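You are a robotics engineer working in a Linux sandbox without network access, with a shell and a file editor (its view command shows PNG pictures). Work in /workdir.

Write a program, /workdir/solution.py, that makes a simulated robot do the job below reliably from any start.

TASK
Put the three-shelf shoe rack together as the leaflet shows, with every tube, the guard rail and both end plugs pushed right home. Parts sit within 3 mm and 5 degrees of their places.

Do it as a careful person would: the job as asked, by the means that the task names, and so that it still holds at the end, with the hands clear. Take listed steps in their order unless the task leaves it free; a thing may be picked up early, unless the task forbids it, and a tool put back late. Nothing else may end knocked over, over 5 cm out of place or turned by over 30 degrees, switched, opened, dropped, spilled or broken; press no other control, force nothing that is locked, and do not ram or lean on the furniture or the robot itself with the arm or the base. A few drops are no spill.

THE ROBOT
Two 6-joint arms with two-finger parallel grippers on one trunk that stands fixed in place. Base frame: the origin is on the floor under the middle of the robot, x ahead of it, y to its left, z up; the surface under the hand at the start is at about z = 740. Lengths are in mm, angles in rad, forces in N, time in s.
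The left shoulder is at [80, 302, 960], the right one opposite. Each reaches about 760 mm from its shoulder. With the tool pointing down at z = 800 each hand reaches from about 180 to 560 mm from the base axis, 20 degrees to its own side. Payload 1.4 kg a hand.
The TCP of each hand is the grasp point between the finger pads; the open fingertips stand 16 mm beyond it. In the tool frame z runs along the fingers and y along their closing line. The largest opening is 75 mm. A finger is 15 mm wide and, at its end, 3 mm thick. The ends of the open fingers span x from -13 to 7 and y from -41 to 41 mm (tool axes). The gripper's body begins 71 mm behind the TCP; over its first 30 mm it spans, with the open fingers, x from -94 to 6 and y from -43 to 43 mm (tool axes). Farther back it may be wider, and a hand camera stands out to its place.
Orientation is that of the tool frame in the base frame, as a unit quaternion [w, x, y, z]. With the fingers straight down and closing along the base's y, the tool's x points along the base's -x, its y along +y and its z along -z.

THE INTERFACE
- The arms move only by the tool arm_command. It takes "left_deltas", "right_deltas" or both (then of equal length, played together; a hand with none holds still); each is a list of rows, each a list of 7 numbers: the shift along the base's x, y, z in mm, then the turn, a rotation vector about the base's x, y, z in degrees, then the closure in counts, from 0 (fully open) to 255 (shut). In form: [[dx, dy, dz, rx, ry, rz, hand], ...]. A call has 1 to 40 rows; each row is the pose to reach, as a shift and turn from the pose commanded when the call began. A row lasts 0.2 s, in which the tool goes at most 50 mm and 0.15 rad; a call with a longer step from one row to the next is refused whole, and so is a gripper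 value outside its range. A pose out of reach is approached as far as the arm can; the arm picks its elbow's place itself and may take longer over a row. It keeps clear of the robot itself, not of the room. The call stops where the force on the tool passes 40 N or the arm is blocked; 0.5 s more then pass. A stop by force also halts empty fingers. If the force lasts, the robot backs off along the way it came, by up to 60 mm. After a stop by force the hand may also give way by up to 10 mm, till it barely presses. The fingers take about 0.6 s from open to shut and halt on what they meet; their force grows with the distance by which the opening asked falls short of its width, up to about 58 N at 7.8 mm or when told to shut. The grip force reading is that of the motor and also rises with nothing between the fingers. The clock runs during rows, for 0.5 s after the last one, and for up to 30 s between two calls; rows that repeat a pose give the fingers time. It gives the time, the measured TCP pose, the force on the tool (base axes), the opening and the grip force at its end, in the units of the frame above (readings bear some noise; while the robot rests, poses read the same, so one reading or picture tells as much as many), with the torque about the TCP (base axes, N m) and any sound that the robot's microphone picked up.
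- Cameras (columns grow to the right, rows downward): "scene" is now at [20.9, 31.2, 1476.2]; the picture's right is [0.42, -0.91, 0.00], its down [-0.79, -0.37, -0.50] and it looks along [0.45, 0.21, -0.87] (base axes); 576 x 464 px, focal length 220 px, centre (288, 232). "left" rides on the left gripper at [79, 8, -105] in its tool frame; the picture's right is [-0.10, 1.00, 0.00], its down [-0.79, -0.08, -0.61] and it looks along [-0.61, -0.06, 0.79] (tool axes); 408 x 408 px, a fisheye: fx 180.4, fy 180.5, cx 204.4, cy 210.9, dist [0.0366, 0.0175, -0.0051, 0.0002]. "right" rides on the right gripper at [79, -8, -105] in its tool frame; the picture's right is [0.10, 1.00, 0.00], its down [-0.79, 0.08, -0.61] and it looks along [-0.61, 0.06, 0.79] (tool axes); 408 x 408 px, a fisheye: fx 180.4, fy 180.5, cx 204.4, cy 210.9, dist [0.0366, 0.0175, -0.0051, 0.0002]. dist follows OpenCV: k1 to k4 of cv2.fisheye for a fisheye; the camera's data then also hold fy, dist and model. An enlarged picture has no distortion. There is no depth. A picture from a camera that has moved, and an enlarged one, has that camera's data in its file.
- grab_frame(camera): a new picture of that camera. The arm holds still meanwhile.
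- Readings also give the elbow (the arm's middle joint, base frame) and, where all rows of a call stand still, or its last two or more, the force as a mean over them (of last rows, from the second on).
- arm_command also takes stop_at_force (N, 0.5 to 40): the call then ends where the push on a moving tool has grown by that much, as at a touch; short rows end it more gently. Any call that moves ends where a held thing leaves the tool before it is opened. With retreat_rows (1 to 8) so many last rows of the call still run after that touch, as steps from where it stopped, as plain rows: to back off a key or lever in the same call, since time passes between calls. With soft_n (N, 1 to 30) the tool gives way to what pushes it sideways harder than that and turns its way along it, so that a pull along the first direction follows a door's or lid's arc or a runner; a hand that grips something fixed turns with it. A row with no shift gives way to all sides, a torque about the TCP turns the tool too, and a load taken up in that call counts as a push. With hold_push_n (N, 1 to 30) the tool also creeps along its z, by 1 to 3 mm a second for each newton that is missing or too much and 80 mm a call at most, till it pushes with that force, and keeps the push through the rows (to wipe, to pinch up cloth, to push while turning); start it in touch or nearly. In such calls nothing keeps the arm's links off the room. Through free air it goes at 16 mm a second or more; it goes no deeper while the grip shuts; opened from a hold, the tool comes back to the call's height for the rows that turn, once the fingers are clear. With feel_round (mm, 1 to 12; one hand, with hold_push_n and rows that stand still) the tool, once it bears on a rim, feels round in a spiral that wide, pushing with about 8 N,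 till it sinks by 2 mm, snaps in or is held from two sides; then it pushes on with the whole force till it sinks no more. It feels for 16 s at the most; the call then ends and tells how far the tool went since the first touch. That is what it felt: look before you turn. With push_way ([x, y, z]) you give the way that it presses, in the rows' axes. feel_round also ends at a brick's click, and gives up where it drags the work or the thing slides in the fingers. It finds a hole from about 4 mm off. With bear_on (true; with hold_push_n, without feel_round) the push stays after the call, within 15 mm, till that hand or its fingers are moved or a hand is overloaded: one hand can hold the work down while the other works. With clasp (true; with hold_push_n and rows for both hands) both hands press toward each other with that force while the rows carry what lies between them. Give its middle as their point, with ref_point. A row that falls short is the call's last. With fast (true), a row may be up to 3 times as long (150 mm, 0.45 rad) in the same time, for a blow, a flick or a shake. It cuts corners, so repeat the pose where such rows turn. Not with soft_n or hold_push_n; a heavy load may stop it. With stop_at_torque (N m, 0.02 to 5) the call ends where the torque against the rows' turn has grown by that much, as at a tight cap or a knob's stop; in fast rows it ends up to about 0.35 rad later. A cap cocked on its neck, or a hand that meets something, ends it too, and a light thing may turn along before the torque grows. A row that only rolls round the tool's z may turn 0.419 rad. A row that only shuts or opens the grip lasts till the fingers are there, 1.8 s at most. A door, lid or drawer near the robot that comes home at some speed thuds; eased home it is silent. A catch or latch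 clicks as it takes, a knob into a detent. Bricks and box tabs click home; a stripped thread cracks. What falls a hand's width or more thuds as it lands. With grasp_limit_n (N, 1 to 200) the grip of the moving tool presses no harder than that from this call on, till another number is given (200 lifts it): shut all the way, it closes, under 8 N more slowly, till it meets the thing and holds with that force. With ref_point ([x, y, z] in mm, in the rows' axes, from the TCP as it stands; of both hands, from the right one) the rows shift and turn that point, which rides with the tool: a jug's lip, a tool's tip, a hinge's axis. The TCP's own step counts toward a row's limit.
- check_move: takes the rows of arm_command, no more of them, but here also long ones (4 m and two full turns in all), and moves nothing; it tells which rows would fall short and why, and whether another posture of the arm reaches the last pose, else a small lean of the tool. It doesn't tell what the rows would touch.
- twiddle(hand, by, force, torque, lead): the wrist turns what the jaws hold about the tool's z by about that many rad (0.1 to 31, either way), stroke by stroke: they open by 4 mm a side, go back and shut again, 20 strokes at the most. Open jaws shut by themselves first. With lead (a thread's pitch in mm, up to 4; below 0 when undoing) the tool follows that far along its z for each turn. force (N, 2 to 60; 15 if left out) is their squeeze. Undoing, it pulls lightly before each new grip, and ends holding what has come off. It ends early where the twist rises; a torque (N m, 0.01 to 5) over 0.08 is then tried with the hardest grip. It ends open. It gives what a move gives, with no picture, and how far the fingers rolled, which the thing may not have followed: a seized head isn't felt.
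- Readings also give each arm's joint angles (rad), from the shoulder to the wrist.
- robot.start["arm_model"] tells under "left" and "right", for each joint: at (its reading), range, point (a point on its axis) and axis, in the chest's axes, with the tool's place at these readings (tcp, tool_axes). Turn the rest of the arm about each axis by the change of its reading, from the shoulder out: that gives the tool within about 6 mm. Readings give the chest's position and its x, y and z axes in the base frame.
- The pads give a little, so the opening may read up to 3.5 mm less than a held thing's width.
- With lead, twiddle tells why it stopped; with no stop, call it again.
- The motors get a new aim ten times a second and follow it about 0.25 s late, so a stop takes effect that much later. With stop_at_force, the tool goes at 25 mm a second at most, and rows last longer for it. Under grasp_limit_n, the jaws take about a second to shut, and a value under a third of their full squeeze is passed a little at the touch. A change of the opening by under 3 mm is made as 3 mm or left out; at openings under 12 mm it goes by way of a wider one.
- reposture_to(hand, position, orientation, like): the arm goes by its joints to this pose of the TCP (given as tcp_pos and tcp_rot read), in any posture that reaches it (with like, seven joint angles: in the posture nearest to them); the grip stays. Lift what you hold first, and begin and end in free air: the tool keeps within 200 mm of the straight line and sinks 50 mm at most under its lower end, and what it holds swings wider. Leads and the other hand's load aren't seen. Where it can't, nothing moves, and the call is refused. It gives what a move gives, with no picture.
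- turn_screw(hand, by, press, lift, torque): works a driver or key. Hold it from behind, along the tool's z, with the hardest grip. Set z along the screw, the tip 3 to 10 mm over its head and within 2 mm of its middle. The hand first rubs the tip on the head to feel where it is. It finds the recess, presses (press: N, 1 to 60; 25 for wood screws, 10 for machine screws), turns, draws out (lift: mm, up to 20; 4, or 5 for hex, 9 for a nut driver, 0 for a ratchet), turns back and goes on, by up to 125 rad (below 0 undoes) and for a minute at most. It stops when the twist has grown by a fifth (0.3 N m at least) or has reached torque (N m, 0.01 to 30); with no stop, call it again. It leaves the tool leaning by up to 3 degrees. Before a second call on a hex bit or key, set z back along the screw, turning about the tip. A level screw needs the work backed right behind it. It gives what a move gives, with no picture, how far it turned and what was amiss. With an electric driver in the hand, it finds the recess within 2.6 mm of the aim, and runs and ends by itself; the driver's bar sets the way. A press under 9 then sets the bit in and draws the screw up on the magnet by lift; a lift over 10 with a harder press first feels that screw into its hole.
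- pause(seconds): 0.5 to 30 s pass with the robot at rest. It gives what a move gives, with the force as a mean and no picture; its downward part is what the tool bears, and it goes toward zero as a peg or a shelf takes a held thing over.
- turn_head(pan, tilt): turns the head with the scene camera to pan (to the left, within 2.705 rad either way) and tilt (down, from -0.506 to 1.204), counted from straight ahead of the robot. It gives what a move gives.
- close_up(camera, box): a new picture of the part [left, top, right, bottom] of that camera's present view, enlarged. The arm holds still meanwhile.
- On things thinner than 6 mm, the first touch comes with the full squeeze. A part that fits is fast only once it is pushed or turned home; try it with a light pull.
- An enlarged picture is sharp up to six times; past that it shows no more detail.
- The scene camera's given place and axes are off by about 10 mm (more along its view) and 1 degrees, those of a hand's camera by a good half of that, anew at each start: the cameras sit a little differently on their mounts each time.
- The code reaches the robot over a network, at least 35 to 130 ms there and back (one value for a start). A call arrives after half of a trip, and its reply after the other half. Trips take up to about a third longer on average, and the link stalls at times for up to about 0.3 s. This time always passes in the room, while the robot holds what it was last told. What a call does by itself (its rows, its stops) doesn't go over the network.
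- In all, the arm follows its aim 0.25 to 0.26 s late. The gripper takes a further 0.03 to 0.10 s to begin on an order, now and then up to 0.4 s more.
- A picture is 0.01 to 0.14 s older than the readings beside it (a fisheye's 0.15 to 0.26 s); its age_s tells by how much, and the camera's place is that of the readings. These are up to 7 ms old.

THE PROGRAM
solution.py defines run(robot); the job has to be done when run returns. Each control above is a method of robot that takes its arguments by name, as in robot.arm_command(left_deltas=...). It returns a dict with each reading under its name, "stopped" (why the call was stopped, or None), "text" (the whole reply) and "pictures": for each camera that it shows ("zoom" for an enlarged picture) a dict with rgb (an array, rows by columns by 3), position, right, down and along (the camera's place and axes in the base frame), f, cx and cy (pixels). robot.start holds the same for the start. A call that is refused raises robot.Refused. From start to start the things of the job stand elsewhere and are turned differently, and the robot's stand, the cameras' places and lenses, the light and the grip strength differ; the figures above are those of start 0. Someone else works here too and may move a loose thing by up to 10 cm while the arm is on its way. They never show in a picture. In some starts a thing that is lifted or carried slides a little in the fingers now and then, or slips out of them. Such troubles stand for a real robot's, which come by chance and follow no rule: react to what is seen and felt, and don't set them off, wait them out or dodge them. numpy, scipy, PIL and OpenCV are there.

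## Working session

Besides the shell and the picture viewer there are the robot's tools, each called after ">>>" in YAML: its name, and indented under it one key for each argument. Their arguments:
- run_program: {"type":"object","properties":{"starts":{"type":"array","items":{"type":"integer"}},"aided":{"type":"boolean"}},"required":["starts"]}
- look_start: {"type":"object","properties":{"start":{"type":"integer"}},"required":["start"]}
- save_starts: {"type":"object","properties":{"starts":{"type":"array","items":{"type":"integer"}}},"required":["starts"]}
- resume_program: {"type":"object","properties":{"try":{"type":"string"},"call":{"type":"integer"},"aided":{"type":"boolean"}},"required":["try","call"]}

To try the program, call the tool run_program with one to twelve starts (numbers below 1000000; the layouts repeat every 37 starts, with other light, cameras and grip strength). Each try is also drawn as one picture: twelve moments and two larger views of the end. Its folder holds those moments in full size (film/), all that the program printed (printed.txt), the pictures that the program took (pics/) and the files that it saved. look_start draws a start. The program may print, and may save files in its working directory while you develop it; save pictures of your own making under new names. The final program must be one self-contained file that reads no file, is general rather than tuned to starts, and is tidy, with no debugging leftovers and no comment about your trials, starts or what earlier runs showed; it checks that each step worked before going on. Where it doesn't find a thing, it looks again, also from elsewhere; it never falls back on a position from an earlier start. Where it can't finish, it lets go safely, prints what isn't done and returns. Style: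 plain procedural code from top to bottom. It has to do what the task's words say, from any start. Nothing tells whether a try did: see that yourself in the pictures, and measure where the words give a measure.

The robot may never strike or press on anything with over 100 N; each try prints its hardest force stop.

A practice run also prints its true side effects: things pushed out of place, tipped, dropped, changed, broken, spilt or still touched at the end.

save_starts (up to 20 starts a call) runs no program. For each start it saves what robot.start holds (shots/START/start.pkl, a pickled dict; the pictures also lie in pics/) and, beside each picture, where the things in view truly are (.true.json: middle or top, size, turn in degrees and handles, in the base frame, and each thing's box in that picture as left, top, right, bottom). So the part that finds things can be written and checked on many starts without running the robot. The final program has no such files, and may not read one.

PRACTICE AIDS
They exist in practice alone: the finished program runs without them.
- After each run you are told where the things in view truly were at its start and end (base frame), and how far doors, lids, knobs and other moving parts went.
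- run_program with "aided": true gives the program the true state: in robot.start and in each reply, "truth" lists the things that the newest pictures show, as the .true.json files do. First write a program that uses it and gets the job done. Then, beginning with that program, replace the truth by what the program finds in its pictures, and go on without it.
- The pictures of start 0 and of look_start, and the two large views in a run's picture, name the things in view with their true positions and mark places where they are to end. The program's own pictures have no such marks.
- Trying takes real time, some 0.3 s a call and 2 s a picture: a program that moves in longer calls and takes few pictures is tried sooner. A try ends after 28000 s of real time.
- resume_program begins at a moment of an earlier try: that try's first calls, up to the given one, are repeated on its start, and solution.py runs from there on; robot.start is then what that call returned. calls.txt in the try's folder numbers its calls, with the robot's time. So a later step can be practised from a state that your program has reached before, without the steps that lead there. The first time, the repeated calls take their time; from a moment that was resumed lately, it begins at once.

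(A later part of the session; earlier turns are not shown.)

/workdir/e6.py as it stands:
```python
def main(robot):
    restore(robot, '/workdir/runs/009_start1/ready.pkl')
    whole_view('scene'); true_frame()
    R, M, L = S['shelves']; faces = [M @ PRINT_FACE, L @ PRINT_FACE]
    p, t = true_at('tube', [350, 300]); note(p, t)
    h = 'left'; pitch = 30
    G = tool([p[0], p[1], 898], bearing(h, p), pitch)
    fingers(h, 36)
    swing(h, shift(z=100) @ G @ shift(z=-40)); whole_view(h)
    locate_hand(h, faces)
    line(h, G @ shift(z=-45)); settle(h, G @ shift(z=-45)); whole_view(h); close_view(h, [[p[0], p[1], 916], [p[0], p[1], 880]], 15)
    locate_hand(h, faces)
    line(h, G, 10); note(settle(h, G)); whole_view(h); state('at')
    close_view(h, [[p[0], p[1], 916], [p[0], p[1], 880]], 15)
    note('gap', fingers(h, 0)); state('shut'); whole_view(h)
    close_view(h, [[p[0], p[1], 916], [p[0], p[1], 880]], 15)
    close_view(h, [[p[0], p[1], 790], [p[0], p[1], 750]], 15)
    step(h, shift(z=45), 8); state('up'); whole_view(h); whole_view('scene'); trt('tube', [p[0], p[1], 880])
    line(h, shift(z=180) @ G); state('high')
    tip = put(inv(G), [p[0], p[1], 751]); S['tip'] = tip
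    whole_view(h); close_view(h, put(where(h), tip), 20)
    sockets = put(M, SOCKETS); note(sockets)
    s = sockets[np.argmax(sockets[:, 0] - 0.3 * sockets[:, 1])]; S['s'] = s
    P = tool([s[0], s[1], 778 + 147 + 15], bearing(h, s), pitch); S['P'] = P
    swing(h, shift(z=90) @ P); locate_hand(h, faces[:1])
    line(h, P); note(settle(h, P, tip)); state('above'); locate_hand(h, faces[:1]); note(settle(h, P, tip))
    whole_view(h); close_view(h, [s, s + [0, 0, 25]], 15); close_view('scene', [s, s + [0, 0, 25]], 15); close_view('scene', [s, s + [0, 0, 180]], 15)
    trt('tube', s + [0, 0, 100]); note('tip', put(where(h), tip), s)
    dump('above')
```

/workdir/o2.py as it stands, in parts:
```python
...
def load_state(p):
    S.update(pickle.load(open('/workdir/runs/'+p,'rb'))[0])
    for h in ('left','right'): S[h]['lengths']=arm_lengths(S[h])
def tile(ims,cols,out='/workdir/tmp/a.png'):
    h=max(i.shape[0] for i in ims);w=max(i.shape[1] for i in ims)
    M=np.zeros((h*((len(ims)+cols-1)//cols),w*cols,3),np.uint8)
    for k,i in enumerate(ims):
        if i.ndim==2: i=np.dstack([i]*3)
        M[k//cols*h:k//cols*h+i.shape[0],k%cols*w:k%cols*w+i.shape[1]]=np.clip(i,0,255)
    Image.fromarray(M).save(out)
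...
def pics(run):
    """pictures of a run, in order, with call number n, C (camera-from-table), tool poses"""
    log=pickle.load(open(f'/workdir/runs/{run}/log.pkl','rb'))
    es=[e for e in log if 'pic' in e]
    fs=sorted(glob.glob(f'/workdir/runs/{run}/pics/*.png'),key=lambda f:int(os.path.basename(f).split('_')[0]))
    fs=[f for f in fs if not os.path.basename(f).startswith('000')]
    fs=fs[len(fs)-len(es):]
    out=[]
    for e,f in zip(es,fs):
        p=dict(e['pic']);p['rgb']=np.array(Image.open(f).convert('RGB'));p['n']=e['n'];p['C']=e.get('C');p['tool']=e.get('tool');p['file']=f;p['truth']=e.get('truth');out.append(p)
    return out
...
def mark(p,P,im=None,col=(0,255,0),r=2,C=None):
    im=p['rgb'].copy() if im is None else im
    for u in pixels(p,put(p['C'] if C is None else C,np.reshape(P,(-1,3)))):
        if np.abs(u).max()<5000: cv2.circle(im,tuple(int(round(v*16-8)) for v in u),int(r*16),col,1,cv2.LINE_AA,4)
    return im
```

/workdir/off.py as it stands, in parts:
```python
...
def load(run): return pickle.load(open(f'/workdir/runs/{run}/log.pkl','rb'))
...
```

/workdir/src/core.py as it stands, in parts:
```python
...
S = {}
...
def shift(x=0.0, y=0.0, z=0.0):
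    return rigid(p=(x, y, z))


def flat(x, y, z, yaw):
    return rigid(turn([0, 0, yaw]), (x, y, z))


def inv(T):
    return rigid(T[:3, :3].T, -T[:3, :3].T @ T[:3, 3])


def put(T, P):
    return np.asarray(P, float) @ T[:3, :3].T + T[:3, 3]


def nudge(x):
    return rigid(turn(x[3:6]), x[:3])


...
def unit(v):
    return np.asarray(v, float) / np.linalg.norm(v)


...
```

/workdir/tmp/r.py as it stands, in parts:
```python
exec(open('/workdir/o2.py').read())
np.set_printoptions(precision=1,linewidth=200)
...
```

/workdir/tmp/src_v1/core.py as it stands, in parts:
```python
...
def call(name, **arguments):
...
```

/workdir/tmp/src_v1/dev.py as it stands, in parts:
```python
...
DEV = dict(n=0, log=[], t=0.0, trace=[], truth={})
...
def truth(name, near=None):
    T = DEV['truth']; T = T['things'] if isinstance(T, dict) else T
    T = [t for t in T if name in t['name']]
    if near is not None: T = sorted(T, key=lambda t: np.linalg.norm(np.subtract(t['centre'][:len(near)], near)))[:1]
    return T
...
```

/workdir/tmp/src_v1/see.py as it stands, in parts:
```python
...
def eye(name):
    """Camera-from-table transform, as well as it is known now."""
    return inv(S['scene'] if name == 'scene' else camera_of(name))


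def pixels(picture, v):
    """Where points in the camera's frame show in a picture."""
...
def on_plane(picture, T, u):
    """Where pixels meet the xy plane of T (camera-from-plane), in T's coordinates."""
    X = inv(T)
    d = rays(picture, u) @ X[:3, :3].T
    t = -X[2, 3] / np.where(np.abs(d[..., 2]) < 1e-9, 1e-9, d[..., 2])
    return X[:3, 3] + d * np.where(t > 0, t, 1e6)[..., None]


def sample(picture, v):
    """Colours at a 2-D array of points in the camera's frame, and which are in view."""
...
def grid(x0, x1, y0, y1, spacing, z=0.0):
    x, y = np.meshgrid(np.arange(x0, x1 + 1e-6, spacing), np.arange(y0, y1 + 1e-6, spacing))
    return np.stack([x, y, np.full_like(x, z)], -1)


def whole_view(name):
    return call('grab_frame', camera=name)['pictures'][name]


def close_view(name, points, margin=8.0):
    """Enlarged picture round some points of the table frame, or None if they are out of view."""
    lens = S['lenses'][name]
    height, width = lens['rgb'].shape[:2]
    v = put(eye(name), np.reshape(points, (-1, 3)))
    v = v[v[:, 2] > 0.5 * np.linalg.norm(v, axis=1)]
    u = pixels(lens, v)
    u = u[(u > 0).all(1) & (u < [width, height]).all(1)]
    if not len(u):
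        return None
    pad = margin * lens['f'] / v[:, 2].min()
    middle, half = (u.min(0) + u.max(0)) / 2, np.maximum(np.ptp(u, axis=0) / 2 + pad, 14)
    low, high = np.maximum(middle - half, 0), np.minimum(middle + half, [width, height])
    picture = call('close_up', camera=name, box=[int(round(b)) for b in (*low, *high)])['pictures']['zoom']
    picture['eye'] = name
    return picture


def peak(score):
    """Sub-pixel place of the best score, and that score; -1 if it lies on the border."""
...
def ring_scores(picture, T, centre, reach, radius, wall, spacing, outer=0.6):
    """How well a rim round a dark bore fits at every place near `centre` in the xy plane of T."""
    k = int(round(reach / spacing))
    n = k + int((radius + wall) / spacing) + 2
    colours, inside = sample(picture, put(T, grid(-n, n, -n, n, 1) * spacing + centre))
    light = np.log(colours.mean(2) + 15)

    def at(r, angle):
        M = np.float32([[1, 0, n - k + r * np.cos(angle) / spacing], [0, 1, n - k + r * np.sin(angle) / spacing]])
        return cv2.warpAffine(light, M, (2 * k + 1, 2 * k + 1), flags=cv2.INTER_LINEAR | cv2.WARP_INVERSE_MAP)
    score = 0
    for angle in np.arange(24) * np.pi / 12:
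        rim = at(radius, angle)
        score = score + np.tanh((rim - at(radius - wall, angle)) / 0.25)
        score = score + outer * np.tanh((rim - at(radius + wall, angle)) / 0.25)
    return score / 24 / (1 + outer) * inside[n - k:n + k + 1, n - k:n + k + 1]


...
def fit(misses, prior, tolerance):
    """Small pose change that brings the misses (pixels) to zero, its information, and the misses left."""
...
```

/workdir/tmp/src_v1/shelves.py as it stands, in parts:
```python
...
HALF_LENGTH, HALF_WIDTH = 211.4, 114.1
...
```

View /workdir/tmp/a.png

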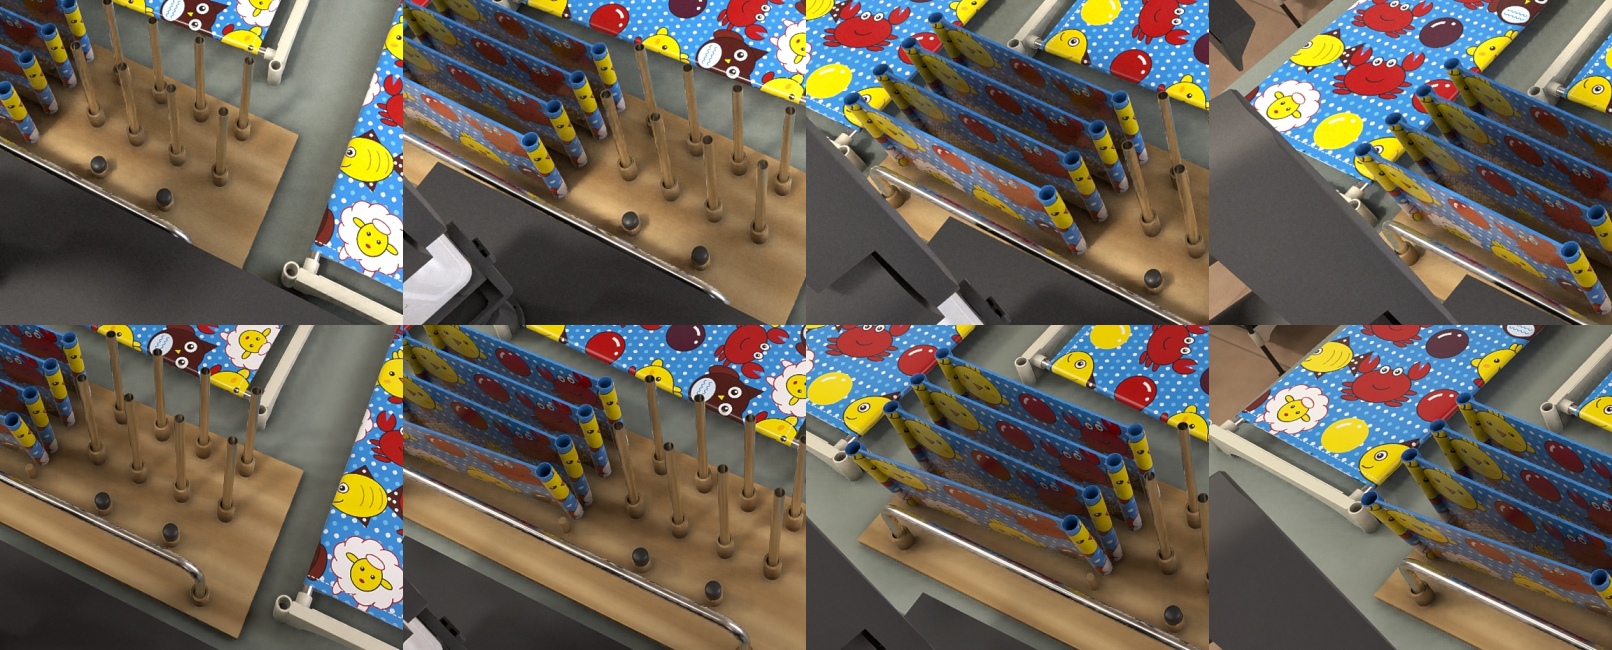

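```bash
cd /workdir; cat > src/parts.py <<'E'


# ---------------------------------------------------------------- rods
# Tubes, sleeves, the rail and the plugs are seen by their outlines. An outline
# mark is (picture, point of the part, pixel where it shows, normal of the edge).

def edge_strength(colours, along):
    """Colour gradients of a sampled strip, across (columns) and along it, after smoothing along it."""
    smooth = cv2.GaussianBlur(np.sqrt(colours + 8), (0, 0), sigmaX=0.7, sigmaY=along)
    return np.gradient(smooth, axis=1), np.gradient(smooth, axis=0)


def rod_sides(picture, T, A, B, radius, reach, tilt=None, slack=0.05):
    """Marks on both sides of a rod whose axis runs from A to B in the frame T (camera-from-part), and a score."""
    A, B, eye_at = np.array(A, float), np.array(B, float), inv(T)[:3, 3]
    side = unit(np.cross(B - A, A - eye_at))
    spacing = max(0.6 * np.linalg.norm((A + B) / 2 - eye_at) / picture['f'], reach / 70)
    k, w = int(reach / spacing), radius / spacing
    m = int((reach if tilt is None else tilt) / spacing) + 1
    n = k + m + int(w) + 4
    colours, inside = sample(picture, put(T, np.linspace(A, B, 96)[:, None] + np.arange(-n, n + 1)[:, None] * spacing * side))
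    rows = np.flatnonzero(inside[:, n])
    if len(rows) < 30:
        return [], 0.0
    across, along = (np.linalg.norm(g, axis=2)[rows] for g in edge_strength(colours, 0.8))
    along *= spacing / (np.linalg.norm(B - A) / 95)
    strength = (np.log1p(across / 0.05) * across ** 2 / (across ** 2 + 6 * along ** 2 + 1e-6) * inside[rows]).astype(np.float32)
    size = strength.shape[::-1]
    profile = np.array([cv2.warpAffine(strength, np.float32([[1, 2 * s / size[1], -s], [0, 1, 0]]), size,
                                       flags=cv2.INTER_LINEAR | cv2.WARP_INVERSE_MAP).mean(0) for s in range(-m - 2, m + 3)])
    ridge = (profile - cv2.GaussianBlur(profile, (0, 0), sigmaX=4, sigmaY=0.1) * 0.5).clip(0)
    loose = max(1, int(round(slack * w)))
    best = cv2.dilate(ridge, np.ones((3, 2 * loose + 1), np.uint8))
    columns = np.arange(n - k, n + k + 1)
    pair = np.sqrt(best[2:-2, columns - int(round(w))] * best[2:-2, columns + int(round(w))])
    j, i = np.unravel_index(pair.argmax(), pair.shape)
    ends = A + (B - A) * rows[[0, -1], None] / 95
    marks = []
    for sign in (-1, 1):
        column = columns[i] + sign * int(round(w))
        u = peak(np.pad(profile[j:j + 5, column - loose - 1:column + loose + 2], 1, 'edge') - 1e-3 * np.pad(np.zeros((5, 2 * loose + 3)), 1, constant_values=1))[0]
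        offset, slope = u[0] + column - loose - 2 - n, u[1] + j - m - 3
        seen = pixels(picture, put(T, ends + np.outer(offset + slope * np.array([-1, 1]), side) * spacing))
        normal = unit((seen[1] - seen[0])[::-1] * [1, -1])
        marks += [(picture, end + sign * radius * side, pixel, normal) for end, pixel in zip(ends, seen)]
    return marks, pair[j, i]


def rod_end(picture, T, end, outward, radius, reach, width=0.75):
    """Mark on the outline of a rod's flat end, and a score."""
    end, outward, eye_at = np.array(end, float), unit(outward), inv(T)[:3, 3]
    view = unit(end - eye_at)
    side = unit(np.cross(outward, view))
    bulge = np.cross(outward, side) * -np.sign(view @ outward)
    spacing = 0.6 * np.linalg.norm(end - eye_at) / picture['f'] / np.linalg.norm(np.cross(outward, view))
    angles = np.arcsin(np.linspace(-width, width, 15))
    arc = end + radius * (np.outer(np.sin(angles), side) + np.outer(np.cos(angles), bulge))
    k = int(reach / spacing) + 1
    colours, inside = sample(picture, put(T, arc[:, None] + np.arange(-k, k + 1)[:, None] * spacing * outward))
    profile = (np.log1p(np.linalg.norm(edge_strength(colours, 0.5)[0], axis=2) / 0.05) * inside).mean(0)
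    u, score = peak(np.outer([0.5, 1, 0.5], profile))
    seen = pixels(picture, put(T, arc[7] + np.outer([u[0] - k, u[0] - k + 1], outward) * spacing))
    return [(picture, arc[7], seen[0], unit(seen[1] - seen[0]))], score


def fit_marks(marks, T, prior, tolerance=0.5):
    """Pose (table-from-part) near T that puts a part's points on their marks, and the worst miss in pixels."""
    eyes = [mark[0]['from'] for mark in marks]
    x, _, left = fit(lambda x: np.array([(pixels(picture, put(C @ T @ nudge(x), point)) - seen) @ normal
                                         for C, (picture, point, seen, normal) in zip(eyes, marks)]), prior, tolerance)
    return T @ nudge(x), np.abs(left).max()


def point_marks(picture, T, point, seen):
    pixel = pixels(picture, put(T, seen))
    return [(picture, np.array(point, float), pixel, normal) for normal in np.eye(2)]


def openings(picture, z, radius, wall, outer, least):
    """Dark round openings that lie level at height z, as (place, score), best first."""
    height, width = picture['rgb'].shape[:2]
    plane = picture['from'] @ shift(z=z)
    corners = on_plane(picture, plane, np.array([[0, 0], [width, 0], [0, height], [width, height]], float))
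    centre, reach = (corners.min(0) + corners.max(0)) / 2, min(np.ptp(corners, axis=0).max() / 2, 300)
    scores = ring_scores(picture, plane, centre, reach, radius, wall, 0.8, outer)
    best = np.argwhere((scores == cv2.dilate(scores, np.ones((11, 11), np.uint8))) & (scores > least))
    found = [(centre + [*(u[::-1] - len(scores) // 2) * 0.8, z], scores[tuple(u)]) for u in best]
    return sorted(found, key=lambda f: -f[1])
E
python3 - <<'E'
s=open('/workdir/src/see.py').read()
s=s.replace("""    return call('grab_frame', camera=name)['pictures'][name]""","""    picture = call('grab_frame', camera=name)['pictures'][name]
    picture['from'] = eye(name) if 'scene' in S else None
    return picture""")
s=s.replace("    picture['eye'] = name\n","    picture['eye'], picture['from'] = name, eye(name)\n")
s=s.replace("light = np.log(colours.mean(2) + 15)","light = np.log(colours.max(2) + 15)")
open('/workdir/src/see.py','w').write(s)
s=open('/workdir/o2.py').read()
s=s.replace("p['C']=e.get('C');","p['C']=p['from']=e.get('C');")
open('/workdir/o2.py','w').write(s)
E
cat > tmp/t.py <<'E'
exec(open('/workdir/o2.py').read())
import time
for r in ('023_start0','023_start3','023_start7','023_start8','023_start16'):
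    load_state(r+'/ready.pkl'); P=pics(r)
    DEV['truth']=[p for p in P if p['truth'] and p['eye']=='scene' and p['f']<300][-1]['truth']
    tubes=np.array([put(S['true'],t['centre']) for t in truth('tube')])
    out=[]
    for p in P[-4:-1]:
        t0=time.time()
        c=openings(p,916,5.4,2.4,0,0.45)
        for pos,sc in c[:40]:
            T=shift(*pos)
            marks,s2=rod_sides(p,p['C']@T,[0,0,-8],[0,0,-135],5,4,3.5)
            d=tubes[:,:2]-pos[:2];k=np.linalg.norm(d,axis=1).argmin()
            out.append((np.linalg.norm(d[k])<8,sc,s2,k,*(-d[k])))
    o=np.array(out);ok=o[:,0]>0
    print(r,len(o),'time',time.time()-t0); 
    print(' true', ' '.join(f'{int(v[3])}:{v[1]:.2f}/{v[2]:.2f}({v[4]:.1f},{v[5]:.1f})' for v in o[ok][np.argsort(o[ok][:,3])]))
    f=o[~ok]; print(' false',' '.join(f'{v[1]:.2f}/{v[2]:.2f}' for v in f[np.argsort(-f[:,2])][:8]))
E
python3 tmp/t.py
```

```text
023_start0 120 time 0.2738223075866699
 true 0:1.00/1.60(2.4,-0.1) 0:1.00/1.56(2.4,-0.8) 0:1.00/1.63(2.7,-0.5) 1:1.00/1.36(2.7,-0.2) 1:1.00/1.19(2.3,0.1) 1:0.99/1.28(2.8,0.5) 2:1.00/1.48(2.4,-0.3) 2:0.99/1.36(2.3,-0.2) 3:1.00/1.59(2.7,-0.0) 3:1.00/1.55(2.8,-0.1) 4:1.00/1.56(3.2,-0.4) 4:1.00/1.53(2.4,-0.5) 4:1.00/1.49(2.7,-0.1) 5:1.00/1.72(2.8,-0.5) 5:1.00/1.69(2.7,-0.4) 6:0.99/1.87(2.3,-0.6) 6:0.99/1.89(2.4,-0.7) 6:0.66/0.79(-4.1,6.6) 7:0.99/1.65(2.7,-1.2) 7:1.00/1.57(2.8,-0.5)
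 false 0.71/1.73 0.69/1.65 0.76/1.62 0.77/1.61 0.81/1.59 0.71/1.55 0.88/1.49 0.82/1.48
023_start3 120 time 0.21447181701660156
 true 0:1.00/1.65(2.3,-0.5) 0:1.00/1.73(2.5,-0.9) 0:0.99/1.74(1.8,-0.7) 1:1.00/1.46(2.3,-0.3) 1:1.00/1.42(2.4,-0.1) 1:0.99/1.55(2.9,-0.7) 2:1.00/1.49(2.7,-1.5) 2:1.00/1.45(2.9,-1.1) 3:1.00/1.77(2.7,-0.9) 3:1.00/1.80(1.7,-0.5) 4:1.00/1.64(1.7,-0.3) 4:1.00/1.64(2.3,-0.6) 4:1.00/1.63(2.6,-0.9) 5:1.00/1.86(2.1,-1.4) 5:0.99/1.65(1.5,-0.3) 6:0.98/1.81(1.3,-1.3) 6:0.99/1.77(1.9,-0.8) 7:1.00/1.71(1.7,-0.6) 7:1.00/1.80(1.9,-0.3)
 false 0.73/1.97 0.75/1.84 0.77/1.83 0.73/1.79 0.78/1.73 0.90/1.57 0.90/1.54 0.92/1.52
023_start7 120 time 0.21068286895751953
 true 0:1.00/1.51(2.5,-0.4) 0:1.00/1.43(2.8,-0.9) 0:1.00/1.45(2.7,-0.5) 1:0.99/1.25(3.0,-0.3) 1:1.00/1.25(2.9,-0.7) 1:1.00/1.29(2.7,-0.6) 2:1.00/1.43(2.8,-0.6) 2:0.99/1.44(2.3,-0.3) 3:0.99/1.62(2.5,-0.9) 3:1.00/1.67(2.2,-0.4) 4:1.00/1.58(2.8,-0.7) 4:0.73/1.52(1.7,-0.2) 4:1.00/1.56(2.7,-0.3) 5:1.00/1.75(2.7,-0.2) 5:1.00/1.68(3.0,-0.7) 6:1.00/1.77(2.3,-0.9) 6:0.99/1.71(2.0,-1.2) 7:1.00/1.48(3.0,-0.2) 7:0.96/1.51(2.5,0.1)
 false 0.77/1.56 0.79/1.52 0.79/1.51 0.81/1.50 0.82/1.41 0.87/1.40 0.79/1.38 0.90/1.36
023_start8 120 time 0.21116375923156738
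 true 0:0.87/1.64(3.1,-1.5) 0:0.97/1.73(3.2,-2.0) 0:0.99/1.80(3.4,-1.8) 1:0.95/1.53(3.4,-1.2) 1:0.96/1.76(3.6,-1.0) 1:0.94/1.53(4.1,-0.7) 2:0.95/1.19(3.3,-0.7) 2:0.99/1.27(2.6,-1.2) 3:0.94/1.68(3.6,-2.0) 3:0.99/1.44(3.5,-1.5) 4:0.99/1.43(3.2,-1.0) 4:0.69/1.42(3.1,-1.3) 4:1.00/1.53(2.6,-0.8) 5:0.99/1.35(3.3,-1.3) 5:1.00/1.35(3.4,-1.0) 6:0.99/1.69(2.6,-2.0) 6:0.91/1.85(2.5,-1.5) 7:0.79/1.73(3.5,-2.1) 7:0.94/1.67(3.6,-1.8)
 false 0.67/1.93 0.95/1.64 0.90/1.64 0.93/1.61 0.92/1.58 0.83/1.55 0.88/1.47 0.91/1.42
023_start16 120 time 0.2063291072845459
 true 0:0.98/1.33(2.6,-1.3) 0:0.98/1.45(2.4,-0.6) 0:0.73/1.39(3.2,0.0) 1:0.96/1.16(3.0,-0.8) 1:0.99/0.58(2.3,-0.2) 1:0.97/1.10(3.3,-0.7) 2:0.93/1.34(2.3,-0.7) 2:0.98/1.40(2.9,-0.8) 3:0.94/1.79(1.9,-1.6) 3:0.89/1.67(2.2,-1.5) 4:1.00/1.43(2.4,-0.6) 4:1.00/1.44(2.6,-0.6) 4:1.00/1.44(2.4,-0.9) 5:1.00/1.69(2.5,-0.6) 5:0.99/1.60(2.3,-0.7) 6:0.98/1.82(2.1,-0.9) 6:0.99/1.69(2.3,-0.8) 7:0.91/1.61(1.4,-0.6) 7:0.69/1.11(1.2,-0.7) 7:0.66/1.08(2.8,4.9)
 false 0.65/2.12 0.68/1.91 0.67/1.91 0.72/1.85 0.95/1.62 0.95/1.42 0.95/1.40 0.63/1.39
```

```bash
cd /workdir; cat > tmp/t.py <<'E'
exec(open('/workdir/o2.py').read())
ims=[]
for r in ('023_start8','023_start16'):
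    load_state(r+'/ready.pkl'); P=pics(r)
    p=P[-3]; im=p['rgb'].copy()
    for pos,sc in openings(p,916,5.4,2.4,0,0.45)[:40]:
        T=shift(*pos)
        marks,s2=rod_sides(p,p['C']@T,[0,0,-8],[0,0,-135],5,4,3.5)
        if s2>1.1 and sc>0.75:
            mark(p,pos,im,r=9); u=pixels(p,put(p['C'],pos)).astype(int); cv2.putText(im,f'{sc:.2f}/{s2:.1f}',(u[0]+8,u[1]),0,0.38,(255,255,255),1)
    ims.append(im)
tile(ims,2)
E
python3 tmp/t.py
```

```text
(no output)
```

View /workdir/tmp/a.png

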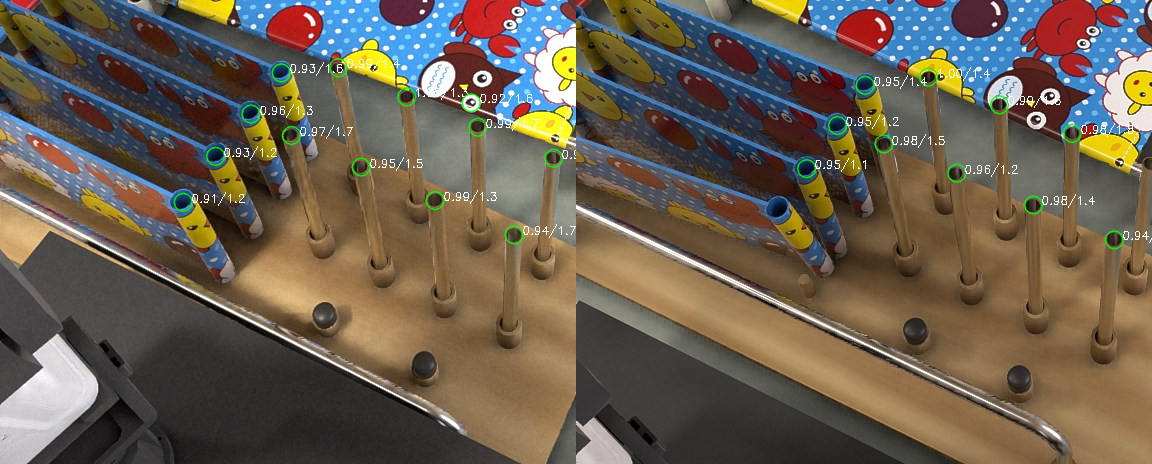

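```bash
cd /workdir; cat >> src/parts.py <<'E'


def blueness(picture, P):
    """Share of some points of the table frame that show the blue of the cloth."""
    colours, inside = sample(picture, put(picture['from'], np.reshape(P, (1, -1, 3))))
    return np.mean(inside & (colours[..., 2] + 4 > 1.45 * (colours[..., 0] + 4)))


def distinct(found, apart):
    """The best of every cluster of (place, score, ...), best first."""
    kept = []
    for one in sorted(found, key=lambda f: -f[1]):
        if all(np.linalg.norm(one[0] - other[0]) > apart for other in kept):
            kept.append(one)
    return kept


# ---------------------------------------------------------------- tubes
# A tube's frame lies at its top, with z up along it.

BOARD_Z = 751.0
TUBE_LENGTH, TUBE_RADIUS = 165.0, 5.0


def tube_score(picture, top, shown=135.0):
    """How well an upright tube shows below a dark opening."""
    T = picture['from'] @ shift(*top)
    neck = rod_sides(picture, T, [0, 0, -8], [0, 0, -30], TUBE_RADIUS, 1.5, 0.6)[1]
    shaft = rod_sides(picture, T, [0, 0, -8], [0, 0, -shown], TUBE_RADIUS, 4, 3.5)[1]
    return min(neck, shaft) * (blueness(picture, top + grid(-2, 2, -2, 2, 2)) < 0.5)


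def find_tubes(pictures):
    found = []
    for picture in pictures:
        for top, score in openings(picture, BOARD_Z + TUBE_LENGTH, 5.4, 2.4, 0, 0.8)[:30]:
            found.append((top, score + 0.1 * tube_score(picture, top), tube_score(picture, top)))
    return [f for f in distinct([f for f in found if f[2] > 0.3], 12)]


# ---------------------------------------------------------------- panels
# A panel's frame lies in the middle of its lower edge, with x along it and z up.

PANEL_HEIGHT, SLEEVE_RADIUS = 122.0, 8.0


def find_panels(pictures):
    z = BOARD_Z + PANEL_HEIGHT
    mouths = distinct([(p, score, picture) for picture in pictures for p, score in openings(picture, z, 7.0, 2.4, 0, 0.6)
                       if blueness(picture, p + grid(-4, 4, -4, 4, 2)) > 0.8], 12)
    pairs = []
    for near, far in itertools.permutations(mouths, 2):
        length = np.linalg.norm(far[0] - near[0])
        if abs(length - 2 * HALF_WIDTH) < 6 and far[0][1] > near[0][1]:
            edge = np.linspace(near[0], far[0], 60)[4:-4]
            blue = max(blueness(picture, edge) for picture in pictures)
            sharp = max(rod_sides(picture, picture['from'], edge[0], edge[-1], 1.5, 1.5, 1.0)[1] for picture in pictures)
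            pairs.append((near[0], blue, far[0], sharp, near[1], far[1], length))
    return mouths, pairs
E
sed -i '1i import itertools\n' src/core.py
cat > tmp/t.py <<'E'
exec(open('/workdir/o2.py').read())
ims=[]
for r in ('023_start0','023_start3','023_start7','023_start8','023_start16'):
    load_state(r+'/ready.pkl'); P=pics(r)
    DEV['truth']=[p for p in P if p['truth'] and p['eye']=='scene' and p['f']<300][-1]['truth']
    tubes=np.array([put(S['true'],t['centre']) for t in truth('tube')])
    print(r,' '.join(f"{'T' if np.linalg.norm(tubes[:,:2]-f[0][:2],axis=1).min()<6 else 'FALSE'}:{f[1]:.2f}/{f[2]:.2f}" for f in find_tubes(P[-4:])))
    mouths,pairs=find_panels(P[-4:])
    ends=np.array([put(S['true'],put(flat(*t['centre'],np.radians(t['yaw'])),[s*114.1,0,0])) for t in truth('panel') for s in (-1,1)])
    ist=lambda p:np.linalg.norm(ends[:,:2]-p[:2],axis=1).min()
    print('  mouths',len(mouths),' '.join(f"{ist(m[0]):.0f}:{m[1]:.2f}" for m in mouths[:14]))
    for f in sorted(pairs,key=lambda f:-f[1])[:8]: print('    ',np.array([f[1],*f[3:]]),f[0][:2],f[2][:2])
p=P[-2]
tile([cv2.resize(p['rgb'][150:330,290:500],None,fx=3,fy=3,interpolation=cv2.INTER_CUBIC),cv2.resize(p['rgb'][20:200,40:250],None,fx=3,fy=3,interpolation=cv2.INTER_CUBIC)],2)
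E
python3 tmp/t.py
```

```text
023_start0 T:1.18/1.89 T:1.17/1.72 T:1.16/1.63 T:1.16/1.56 T:1.16/1.57 T:1.14/1.48 T:1.14/1.46 T:1.14/1.36 FALSE:1.06/0.66 FALSE:1.04/0.64 FALSE:1.04/0.53 FALSE:1.01/1.04 FALSE:0.97/1.48 FALSE:0.96/0.76 FALSE:0.96/0.72 FALSE:0.96/0.83 FALSE:0.95/0.66 FALSE:0.93/0.82 FALSE:0.92/0.77 FALSE:0.90/0.78 FALSE:0.90/0.48 FALSE:0.88/0.72 FALSE:0.87/0.45 FALSE:0.86/0.46 FALSE:0.84/0.44
  mouths 8 2:0.92 1:0.86 1:0.84 0:0.84 0:0.84 1:0.84 1:0.74 1:0.73
     [  1.     2.48   0.86   0.84 228.01] [358.96 360.  ] [361.36 588.  ]
     [  1.     2.28   0.84   0.84 228.82] [432.56 358.4 ] [435.76 587.2 ]
     [  0.96   2.29   0.92   0.74 229.96] [321.47 358.86] [324.56 588.8 ]
     [  0.96   2.36   0.84   0.73 228.64] [396.2  358.56] [397.36 587.2 ]
     [  0.42   0.89   0.84   0.84 232.03] [396.2  358.56] [435.76 587.2 ]
     [  0.4    0.87   0.86   0.73 230.42] [358.96 360.  ] [397.36 587.2 ]
     [  0.37   1.     0.92   0.84 232.59] [321.47 358.86] [361.36 588.  ]
     [  0.33   0.67   0.84   0.84 232.07] [396.2  358.56] [361.36 588.  ]
023_start3 T:1.19/1.86 T:1.18/1.80 T:1.17/1.73 T:1.17/1.77 T:1.16/1.64 T:1.16/1.63 T:1.14/1.49 T:1.14/1.55 FALSE:1.07/0.72 FALSE:1.06/0.65 FALSE:1.05/0.56 FALSE:1.04/0.55 FALSE:1.03/0.97 FALSE:1.02/0.32 FALSE:0.99/0.30 FALSE:0.99/1.34 FALSE:0.96/0.86 FALSE:0.95/0.77 FALSE:0.94/0.61 FALSE:0.92/0.49 FALSE:0.90/0.77 FALSE:0.90/0.72 FALSE:0.90/0.50 FALSE:0.88/0.48 FALSE:0.88/0.75 FALSE:0.88/0.65 FALSE:0.87/0.55
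  mouths 8 2:0.92 2:0.87 2:0.86 2:0.85 1:0.78 2:0.75 2:0.73 2:0.72
     [  1.     2.66   0.87   0.78 228.83] [358.96 351.29] [362.34 580.09]
     [  0.94   2.44   0.92   0.72 228.05] [322.02 351.26] [324.74 579.29]
     [  0.88   2.44   0.86   0.73 227.99] [395.76 350.49] [398.82 578.46]
     [  0.87   2.45   0.85   0.75 228.81] [432.74 350.49] [435.14 579.29]
     [  0.42   1.1    0.92   0.78 232.36] [322.02 351.26] [362.34 580.09]
     [  0.4    0.88   0.86   0.75 232.17] [395.76 350.49] [435.14 579.29]
     [  0.38   0.91   0.87   0.73 230.64] [358.96 351.29] [398.82 578.46]
     [  0.33   0.81   0.87   0.72 230.56] [358.96 351.29] [324.74 579.29]
023_start7 T:1.18/1.77 T:1.17/1.75 T:1.16/1.58 T:1.15/1.51 T:1.14/1.48 T:1.14/1.43 T:1.14/1.38 T:1.12/1.29 FALSE:1.07/1.00 FALSE:1.05/0.57 FALSE:1.04/0.47 FALSE:1.03/0.40 FALSE:1.00/0.30 FALSE:0.98/0.95 FALSE:0.96/0.76 FALSE:0.93/0.60 FALSE:0.91/0.93 FALSE:0.91/1.07 FALSE:0.91/0.58 FALSE:0.90/0.57 FALSE:0.89/0.71 FALSE:0.89/0.70 FALSE:0.88/0.50 FALSE:0.88/0.74 FALSE:0.87/0.32 FALSE:0.86/0.47 FALSE:0.86/0.47 FALSE:0.85/0.34 FALSE:0.85/0.33
  mouths 8 2:0.91 1:0.88 2:0.86 2:0.84 1:0.83 0:0.83 0:0.81 1:0.76
     [  1.     2.4    0.88   0.81 228.49] [398.45 340.21] [399.99 568.7 ]
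     [  1.     2.33   0.86   0.83 228.81] [435.19 339.9 ] [437.59 568.7 ]
     [  0.94   2.29   0.91   0.83 228.81] [360.92 340.32] [363.32 569.12]
     [  0.94   2.13   0.84   0.76 229.61] [471.99 339.9 ] [474.39 569.5 ]
     [  0.46   0.76   0.91   0.81 231.7 ] [360.92 340.32] [399.99 568.7 ]
     [  0.44   0.73   0.88   0.83 231.82] [398.45 340.21] [437.59 568.7 ]
     [  0.42   0.79   0.86   0.76 232.92] [435.19 339.9 ] [474.39 569.5 ]
     [  0.4    0.65   0.84   0.83 231.37] [471.99 339.9 ] [437.59 568.7 ]
023_start8 T:1.17/1.80 T:1.16/1.69 T:1.15/1.53 T:1.14/1.76 T:1.13/1.35 T:1.12/1.27 T:1.12/1.31 T:1.11/1.67 FALSE:1.09/0.95 FALSE:1.08/0.84 FALSE:1.05/0.53 FALSE:1.02/0.54 FALSE:0.98/1.22 FALSE:0.97/0.71 FALSE:0.97/0.47 FALSE:0.94/0.87 FALSE:0.94/0.89 FALSE:0.92/1.08 FALSE:0.92/1.14 FALSE:0.91/0.91 FALSE:0.91/0.99 FALSE:0.91/0.71 FALSE:0.86/0.55
  mouths 8 2:0.91 2:0.91 1:0.90 0:0.90 2:0.90 2:0.88 1:0.86 2:0.85
     [  1.     2.09   0.91   0.86 230.43] [203.46 358.45] [207.46 588.85]
     [  1.     2.32   0.91   0.9  230.43] [241.06 359.25] [245.06 589.65]
     [  1.     2.37   0.9    0.85 228.1 ] [278.24 357.58] [281.86 585.65]
     [  1.     2.29   0.88   0.9  229.63] [314.24 357.58] [318.24 587.18]
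     [  0.35   1.11   0.91   0.85 230.05] [241.06 359.25] [281.86 585.65]
     [  0.17   1.02   0.9    0.9  233.06] [278.24 357.58] [318.24 587.18]
     [  0.15   0.79   0.91   0.86 232.05] [241.06 359.25] [207.46 588.85]
     [  0.15   0.69   0.88   0.85 230.35] [314.24 357.58] [281.86 585.65]
023_start16 T:1.17/1.69 T:1.16/1.82 T:1.14/1.44 T:1.13/1.45 T:1.12/1.40 T:1.10/1.61 T:1.08/1.10 T:1.07/1.61 FALSE:1.06/0.76 FALSE:1.06/0.70 FALSE:1.06/0.61 FALSE:1.05/0.54 FALSE:1.03/0.36 FALSE:0.98/0.81 FALSE:0.94/0.82 FALSE:0.92/0.84 FALSE:0.92/0.67 FALSE:0.91/0.91 FALSE:0.91/0.62 FALSE:0.87/0.62 FALSE:0.86/0.49
  mouths 8 10:0.95 2:0.91 1:0.89 2:0.88 9:0.86 2:0.83 1:0.82 1:0.81
     [  1.     2.39   0.91   0.82 230.51] [289.81 341.86] [293.8  572.34]
     [  1.     2.17   0.88   0.81 229.63] [364.21 341.06] [368.21 570.66]
     [  0.92   2.48   0.89   0.83 228.54] [328.04 342.21] [329.8  570.74]
     [  0.9    2.24   0.95   0.86 228.64] [257.01 341.06] [241.   569.14]
     [  0.38   0.9    0.91   0.83 232.34] [289.81 341.86] [329.8  570.74]
     [  0.35   0.92   0.89   0.81 231.96] [328.04 342.21] [368.21 570.66]
     [  0.31   0.76   0.88   0.83 232.24] [364.21 341.06] [329.8  570.74]
     [  0.27   0.65   0.89   0.82 232.66] [328.04 342.21] [293.8  572.34]
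```

View /workdir/tmp/a.png

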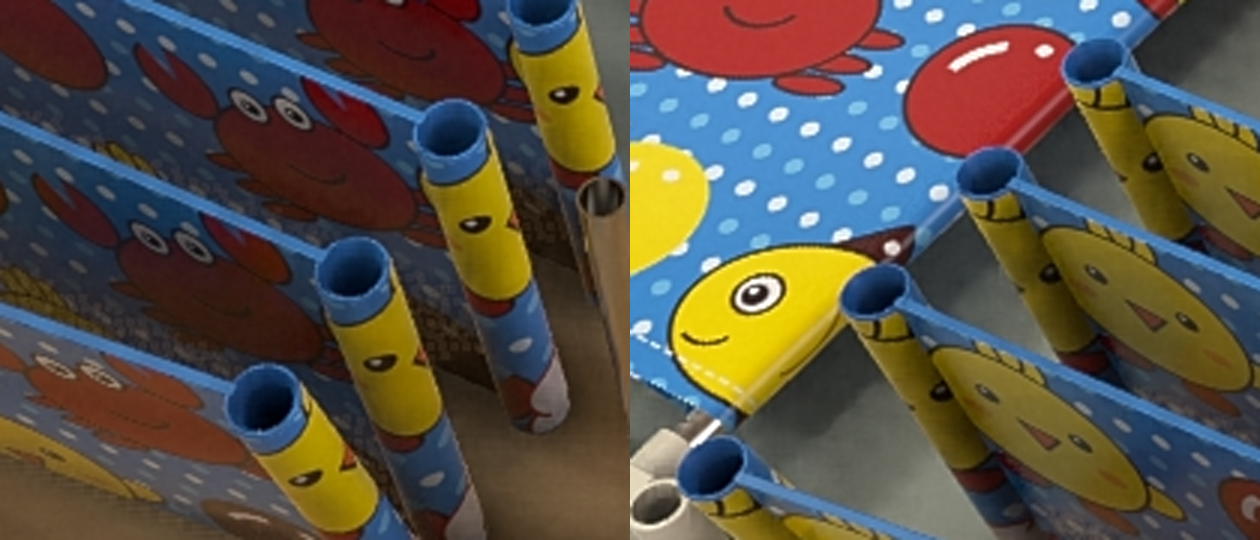

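```bash
cd /workdir; cat > tmp/t.py <<'E'
exec(open('/workdir/o2.py').read())
def busy(picture,top):
    colours,inside=sample(picture,put(picture['from'],top+np.linspace([0,0,-10],[0,0,-130],60)[None]))
    return np.linalg.norm(np.diff(np.sqrt(colours[0]+8),axis=0),axis=1).mean()
for r in ('023_start0','023_start3','023_start7','023_start8','023_start16'):
    load_state(r+'/ready.pkl'); P=pics(r)
    DEV['truth']=[p for p in P if p['truth'] and p['eye']=='scene' and p['f']<300][-1]['truth']
    tubes=np.array([put(S['true'],t['centre']) for t in truth('tube')])
    o=[]
    for p in P[-4:]:
        for top,sc in openings(p,916,5.4,2.4,0,0.8)[:30]:
            o.append([np.linalg.norm(tubes[:,:2]-top[:2],axis=1).min()<6,sc,tube_score(p,top),busy(p,top)])
    o=np.array(o);t=o[o[:,0]>0];f=o[(o[:,0]==0)&(o[:,2]>0.5)]
    print(r,'true busy',np.sort(t[:,3])[-5:],'shaft',np.sort(t[:,2])[:4]);print('   false',f[np.argsort(f[:,3])][:4,1:].tolist().__repr__()[:0],f[np.argsort(f[:,3])][:4,1:].ravel())
E
python3 tmp/t.py; python3 - <<'E'
import pickle,numpy as np
log=pickle.load(open('/workdir/runs/017_start1/log.pkl','rb'))
print([(e['n'],e['args'].get('camera'),round(e['pic']['f'])) for e in log if 'pic' in e][:30])
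E
cat runs/017_start1/trace.txt | head -30 | cut -c1-200
```

```text
023_start0 true busy [0.18 0.18 0.18 0.19 0.19] shaft [1.19 1.22 1.28 1.36]
   false  [0.83 0.65 0.38 0.83 0.68 0.42 0.82 0.73 0.43 0.98 0.55 0.48]
023_start3 true busy [0.14 0.15 0.15 0.17 0.17] shaft [1.42 1.45 1.46 1.48]
   false  [0.88 0.61 0.26 0.87 0.86 0.27 0.85 0.54 0.27 0.86 0.85 0.29]
023_start7 true busy [0.1  0.11 0.11 0.11 0.11] shaft [1.25 1.25 1.29 1.33]
   false  [0.87 0.6  0.32 0.8  1.07 0.36 0.82 0.76 0.37 0.8  0.74 0.37]
023_start8 true busy [0.27 0.31 0.31 0.37 0.39] shaft [1.08 1.27 1.31 1.35]
   false  [1.   0.53 0.42 0.81 0.99 0.72 0.81 0.95 0.77 0.84 0.71 0.79]
023_start16 true busy [0.16 0.16 0.16 0.16 0.19] shaft [0.49 1.1  1.16 1.33]
   false  [0.98 0.75 0.42 0.99 0.76 0.44 1.   0.61 0.58 0.99 0.54 0.61]
[(59, 'scene', 238), (62, 'left', 386), (63, 'left', 628), (66, 'left', 1522), (73, 'left', 205), (74, 'left', 303), (75, 'scene', 1331), (77, 'left', 280), (78, 'left', 279), (85, 'left', 1522), (88, 'scene', 1331), (90, 'left', 292), (91, 'left', 282), (97, 'left', 1522), (100, 'scene', 1331), (102, 'left', 280), (103, 'left', 274), (110, 'left', 1522), (113, 'scene', 1331), (115, 'left', 284), (116, 'left', 277), (123, 'left', 1522), (126, 'scene', 1331), (128, 'left', 285), (129, 'left', 266), (136, 'left', 1522), (139, 'scene', 1331), (141, 'left', 207), (142, 'left', 271), (149, 'left', 1522)]
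[59 0s] true frame [-3.73  2.32  0.    0.    0.    0.02] [[ 0.03  0.27]
 [-0.03 -0.13]
 [ 0.   -0.15]]
[63 85s] locate left 2 122 [-0.09 -0.62 -1.34 -0.12 -0.07 -0.09]
[67 90s] [-0.1  -0.3  -1.36]
[68 91s] gap 8.60
[68 91s] shut left [350.67 302.55 903.  ] lag [0.22 0.77 1.07] F [0.64 0.04 0.67] T [0.03, 0.05, -0.01] gap 8.60 pitch 64.84
[70 96s] high left [ 349.65  302.36 1051.32] lag [-0.82  0.49 -0.65] F [-0.5 -0.1 -1.8] T [-0.03, 0.01, 0.0] gap 8.60 pitch 64.78
[70 96s] [468.25 561.58 778.  ]
[74 101s] locate left 2 198 [-0.95  0.22  0.31 -0.1  -0.1   0.11]
[75 101s] see_shelf 105 [585.73 352.04 778.     0.     0.   -89.1 ]
[78 104s] locate left 2 177 [-0.12 -0.52 -0.3  -0.05 -0.01 -0.04]
[86 112s] dy 0 left [469.52 562.63 919.89] lag [-0.72  1.59  1.57] F [0.45 0.91 0.48] T [0.01, 0.03, 0.01] gap 8.60 pitch 65.03
[86 112s]    tip [  1.18  -0.21 -10.11] e [ 1.   -0.27  0.34]
[88 114s] see_shelf 106 [585.35 351.71 778.    -0.     0.   -88.97]
[91 116s] locate left 2 163 [ 0.22 -0.51  0.13 -0.06  0.02  0.01]
[98 124s] dy 1 left [467.7  562.81 922.47] lag [ 1.29 -0.03  0.32] F [2.24 0.87 0.99] T [-0.02, 0.02, -0.01] gap 8.60 pitch 64.87
[98 124s]    tip [ 0.33  1.11 -7.53] e [ 0.15 -0.12  0.06]
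[100 126s] see_shelf 89 [584.56 351.68 778.     0.     0.   -88.78]
[103 127s] locate left 2 185 [-0.33 -0.35 -0.1  -0.09 -0.12 -0.05]
[111 136s] dy 2 left [465.75 563.05 921.58] lag [ 0.58 -0.27 -1.5 ] F [2.97 1.75 0.91] T [0.01, -0.02, 0.0] gap 8.60 pitch 64.90
[111 136s]    tip [ 0.29  0.9  -8.42] e [0.53 0.34 0.84]
[113 138s] see_shelf 89 [583.67 352.06 778.     0.     0.   -88.63]
[116 139s] locate left 2 185 [ 0.19 -0.29  0.06 -0.18 -0.02 -0.07]
[124 148s] dy 3 left [463.47 564.16 919.83] lag [ 1.77 -1.47 -0.8 ] F [2.06 1.22 0.77] T [-0.06, -0.01, -0.03] gap 8.60 pitch 64.81
[124 148s]    tip [ -0.52   2.41 -10.17] e [-0.34 -0.46 -1.13]
[126 150s] see_shelf 84 [581.87 353.09 778.    -0.     0.   -88.33]
[129 151s] locate left 2 182 [-0.13 -0.45 -0.03  0.   -0.02  0.04]
[137 160s] dy 4 left [460.16 566.24 928.48] lag [ 0.14 -0.36  6.47] F [3.25 2.2  5.97] T [-0.12, 0.2, 0.01] gap 8.60 pitch 64.34
[137 160s]    tip [-0.16  5.14 -1.52] e [ 0.76 -0.02 -0.65]
```

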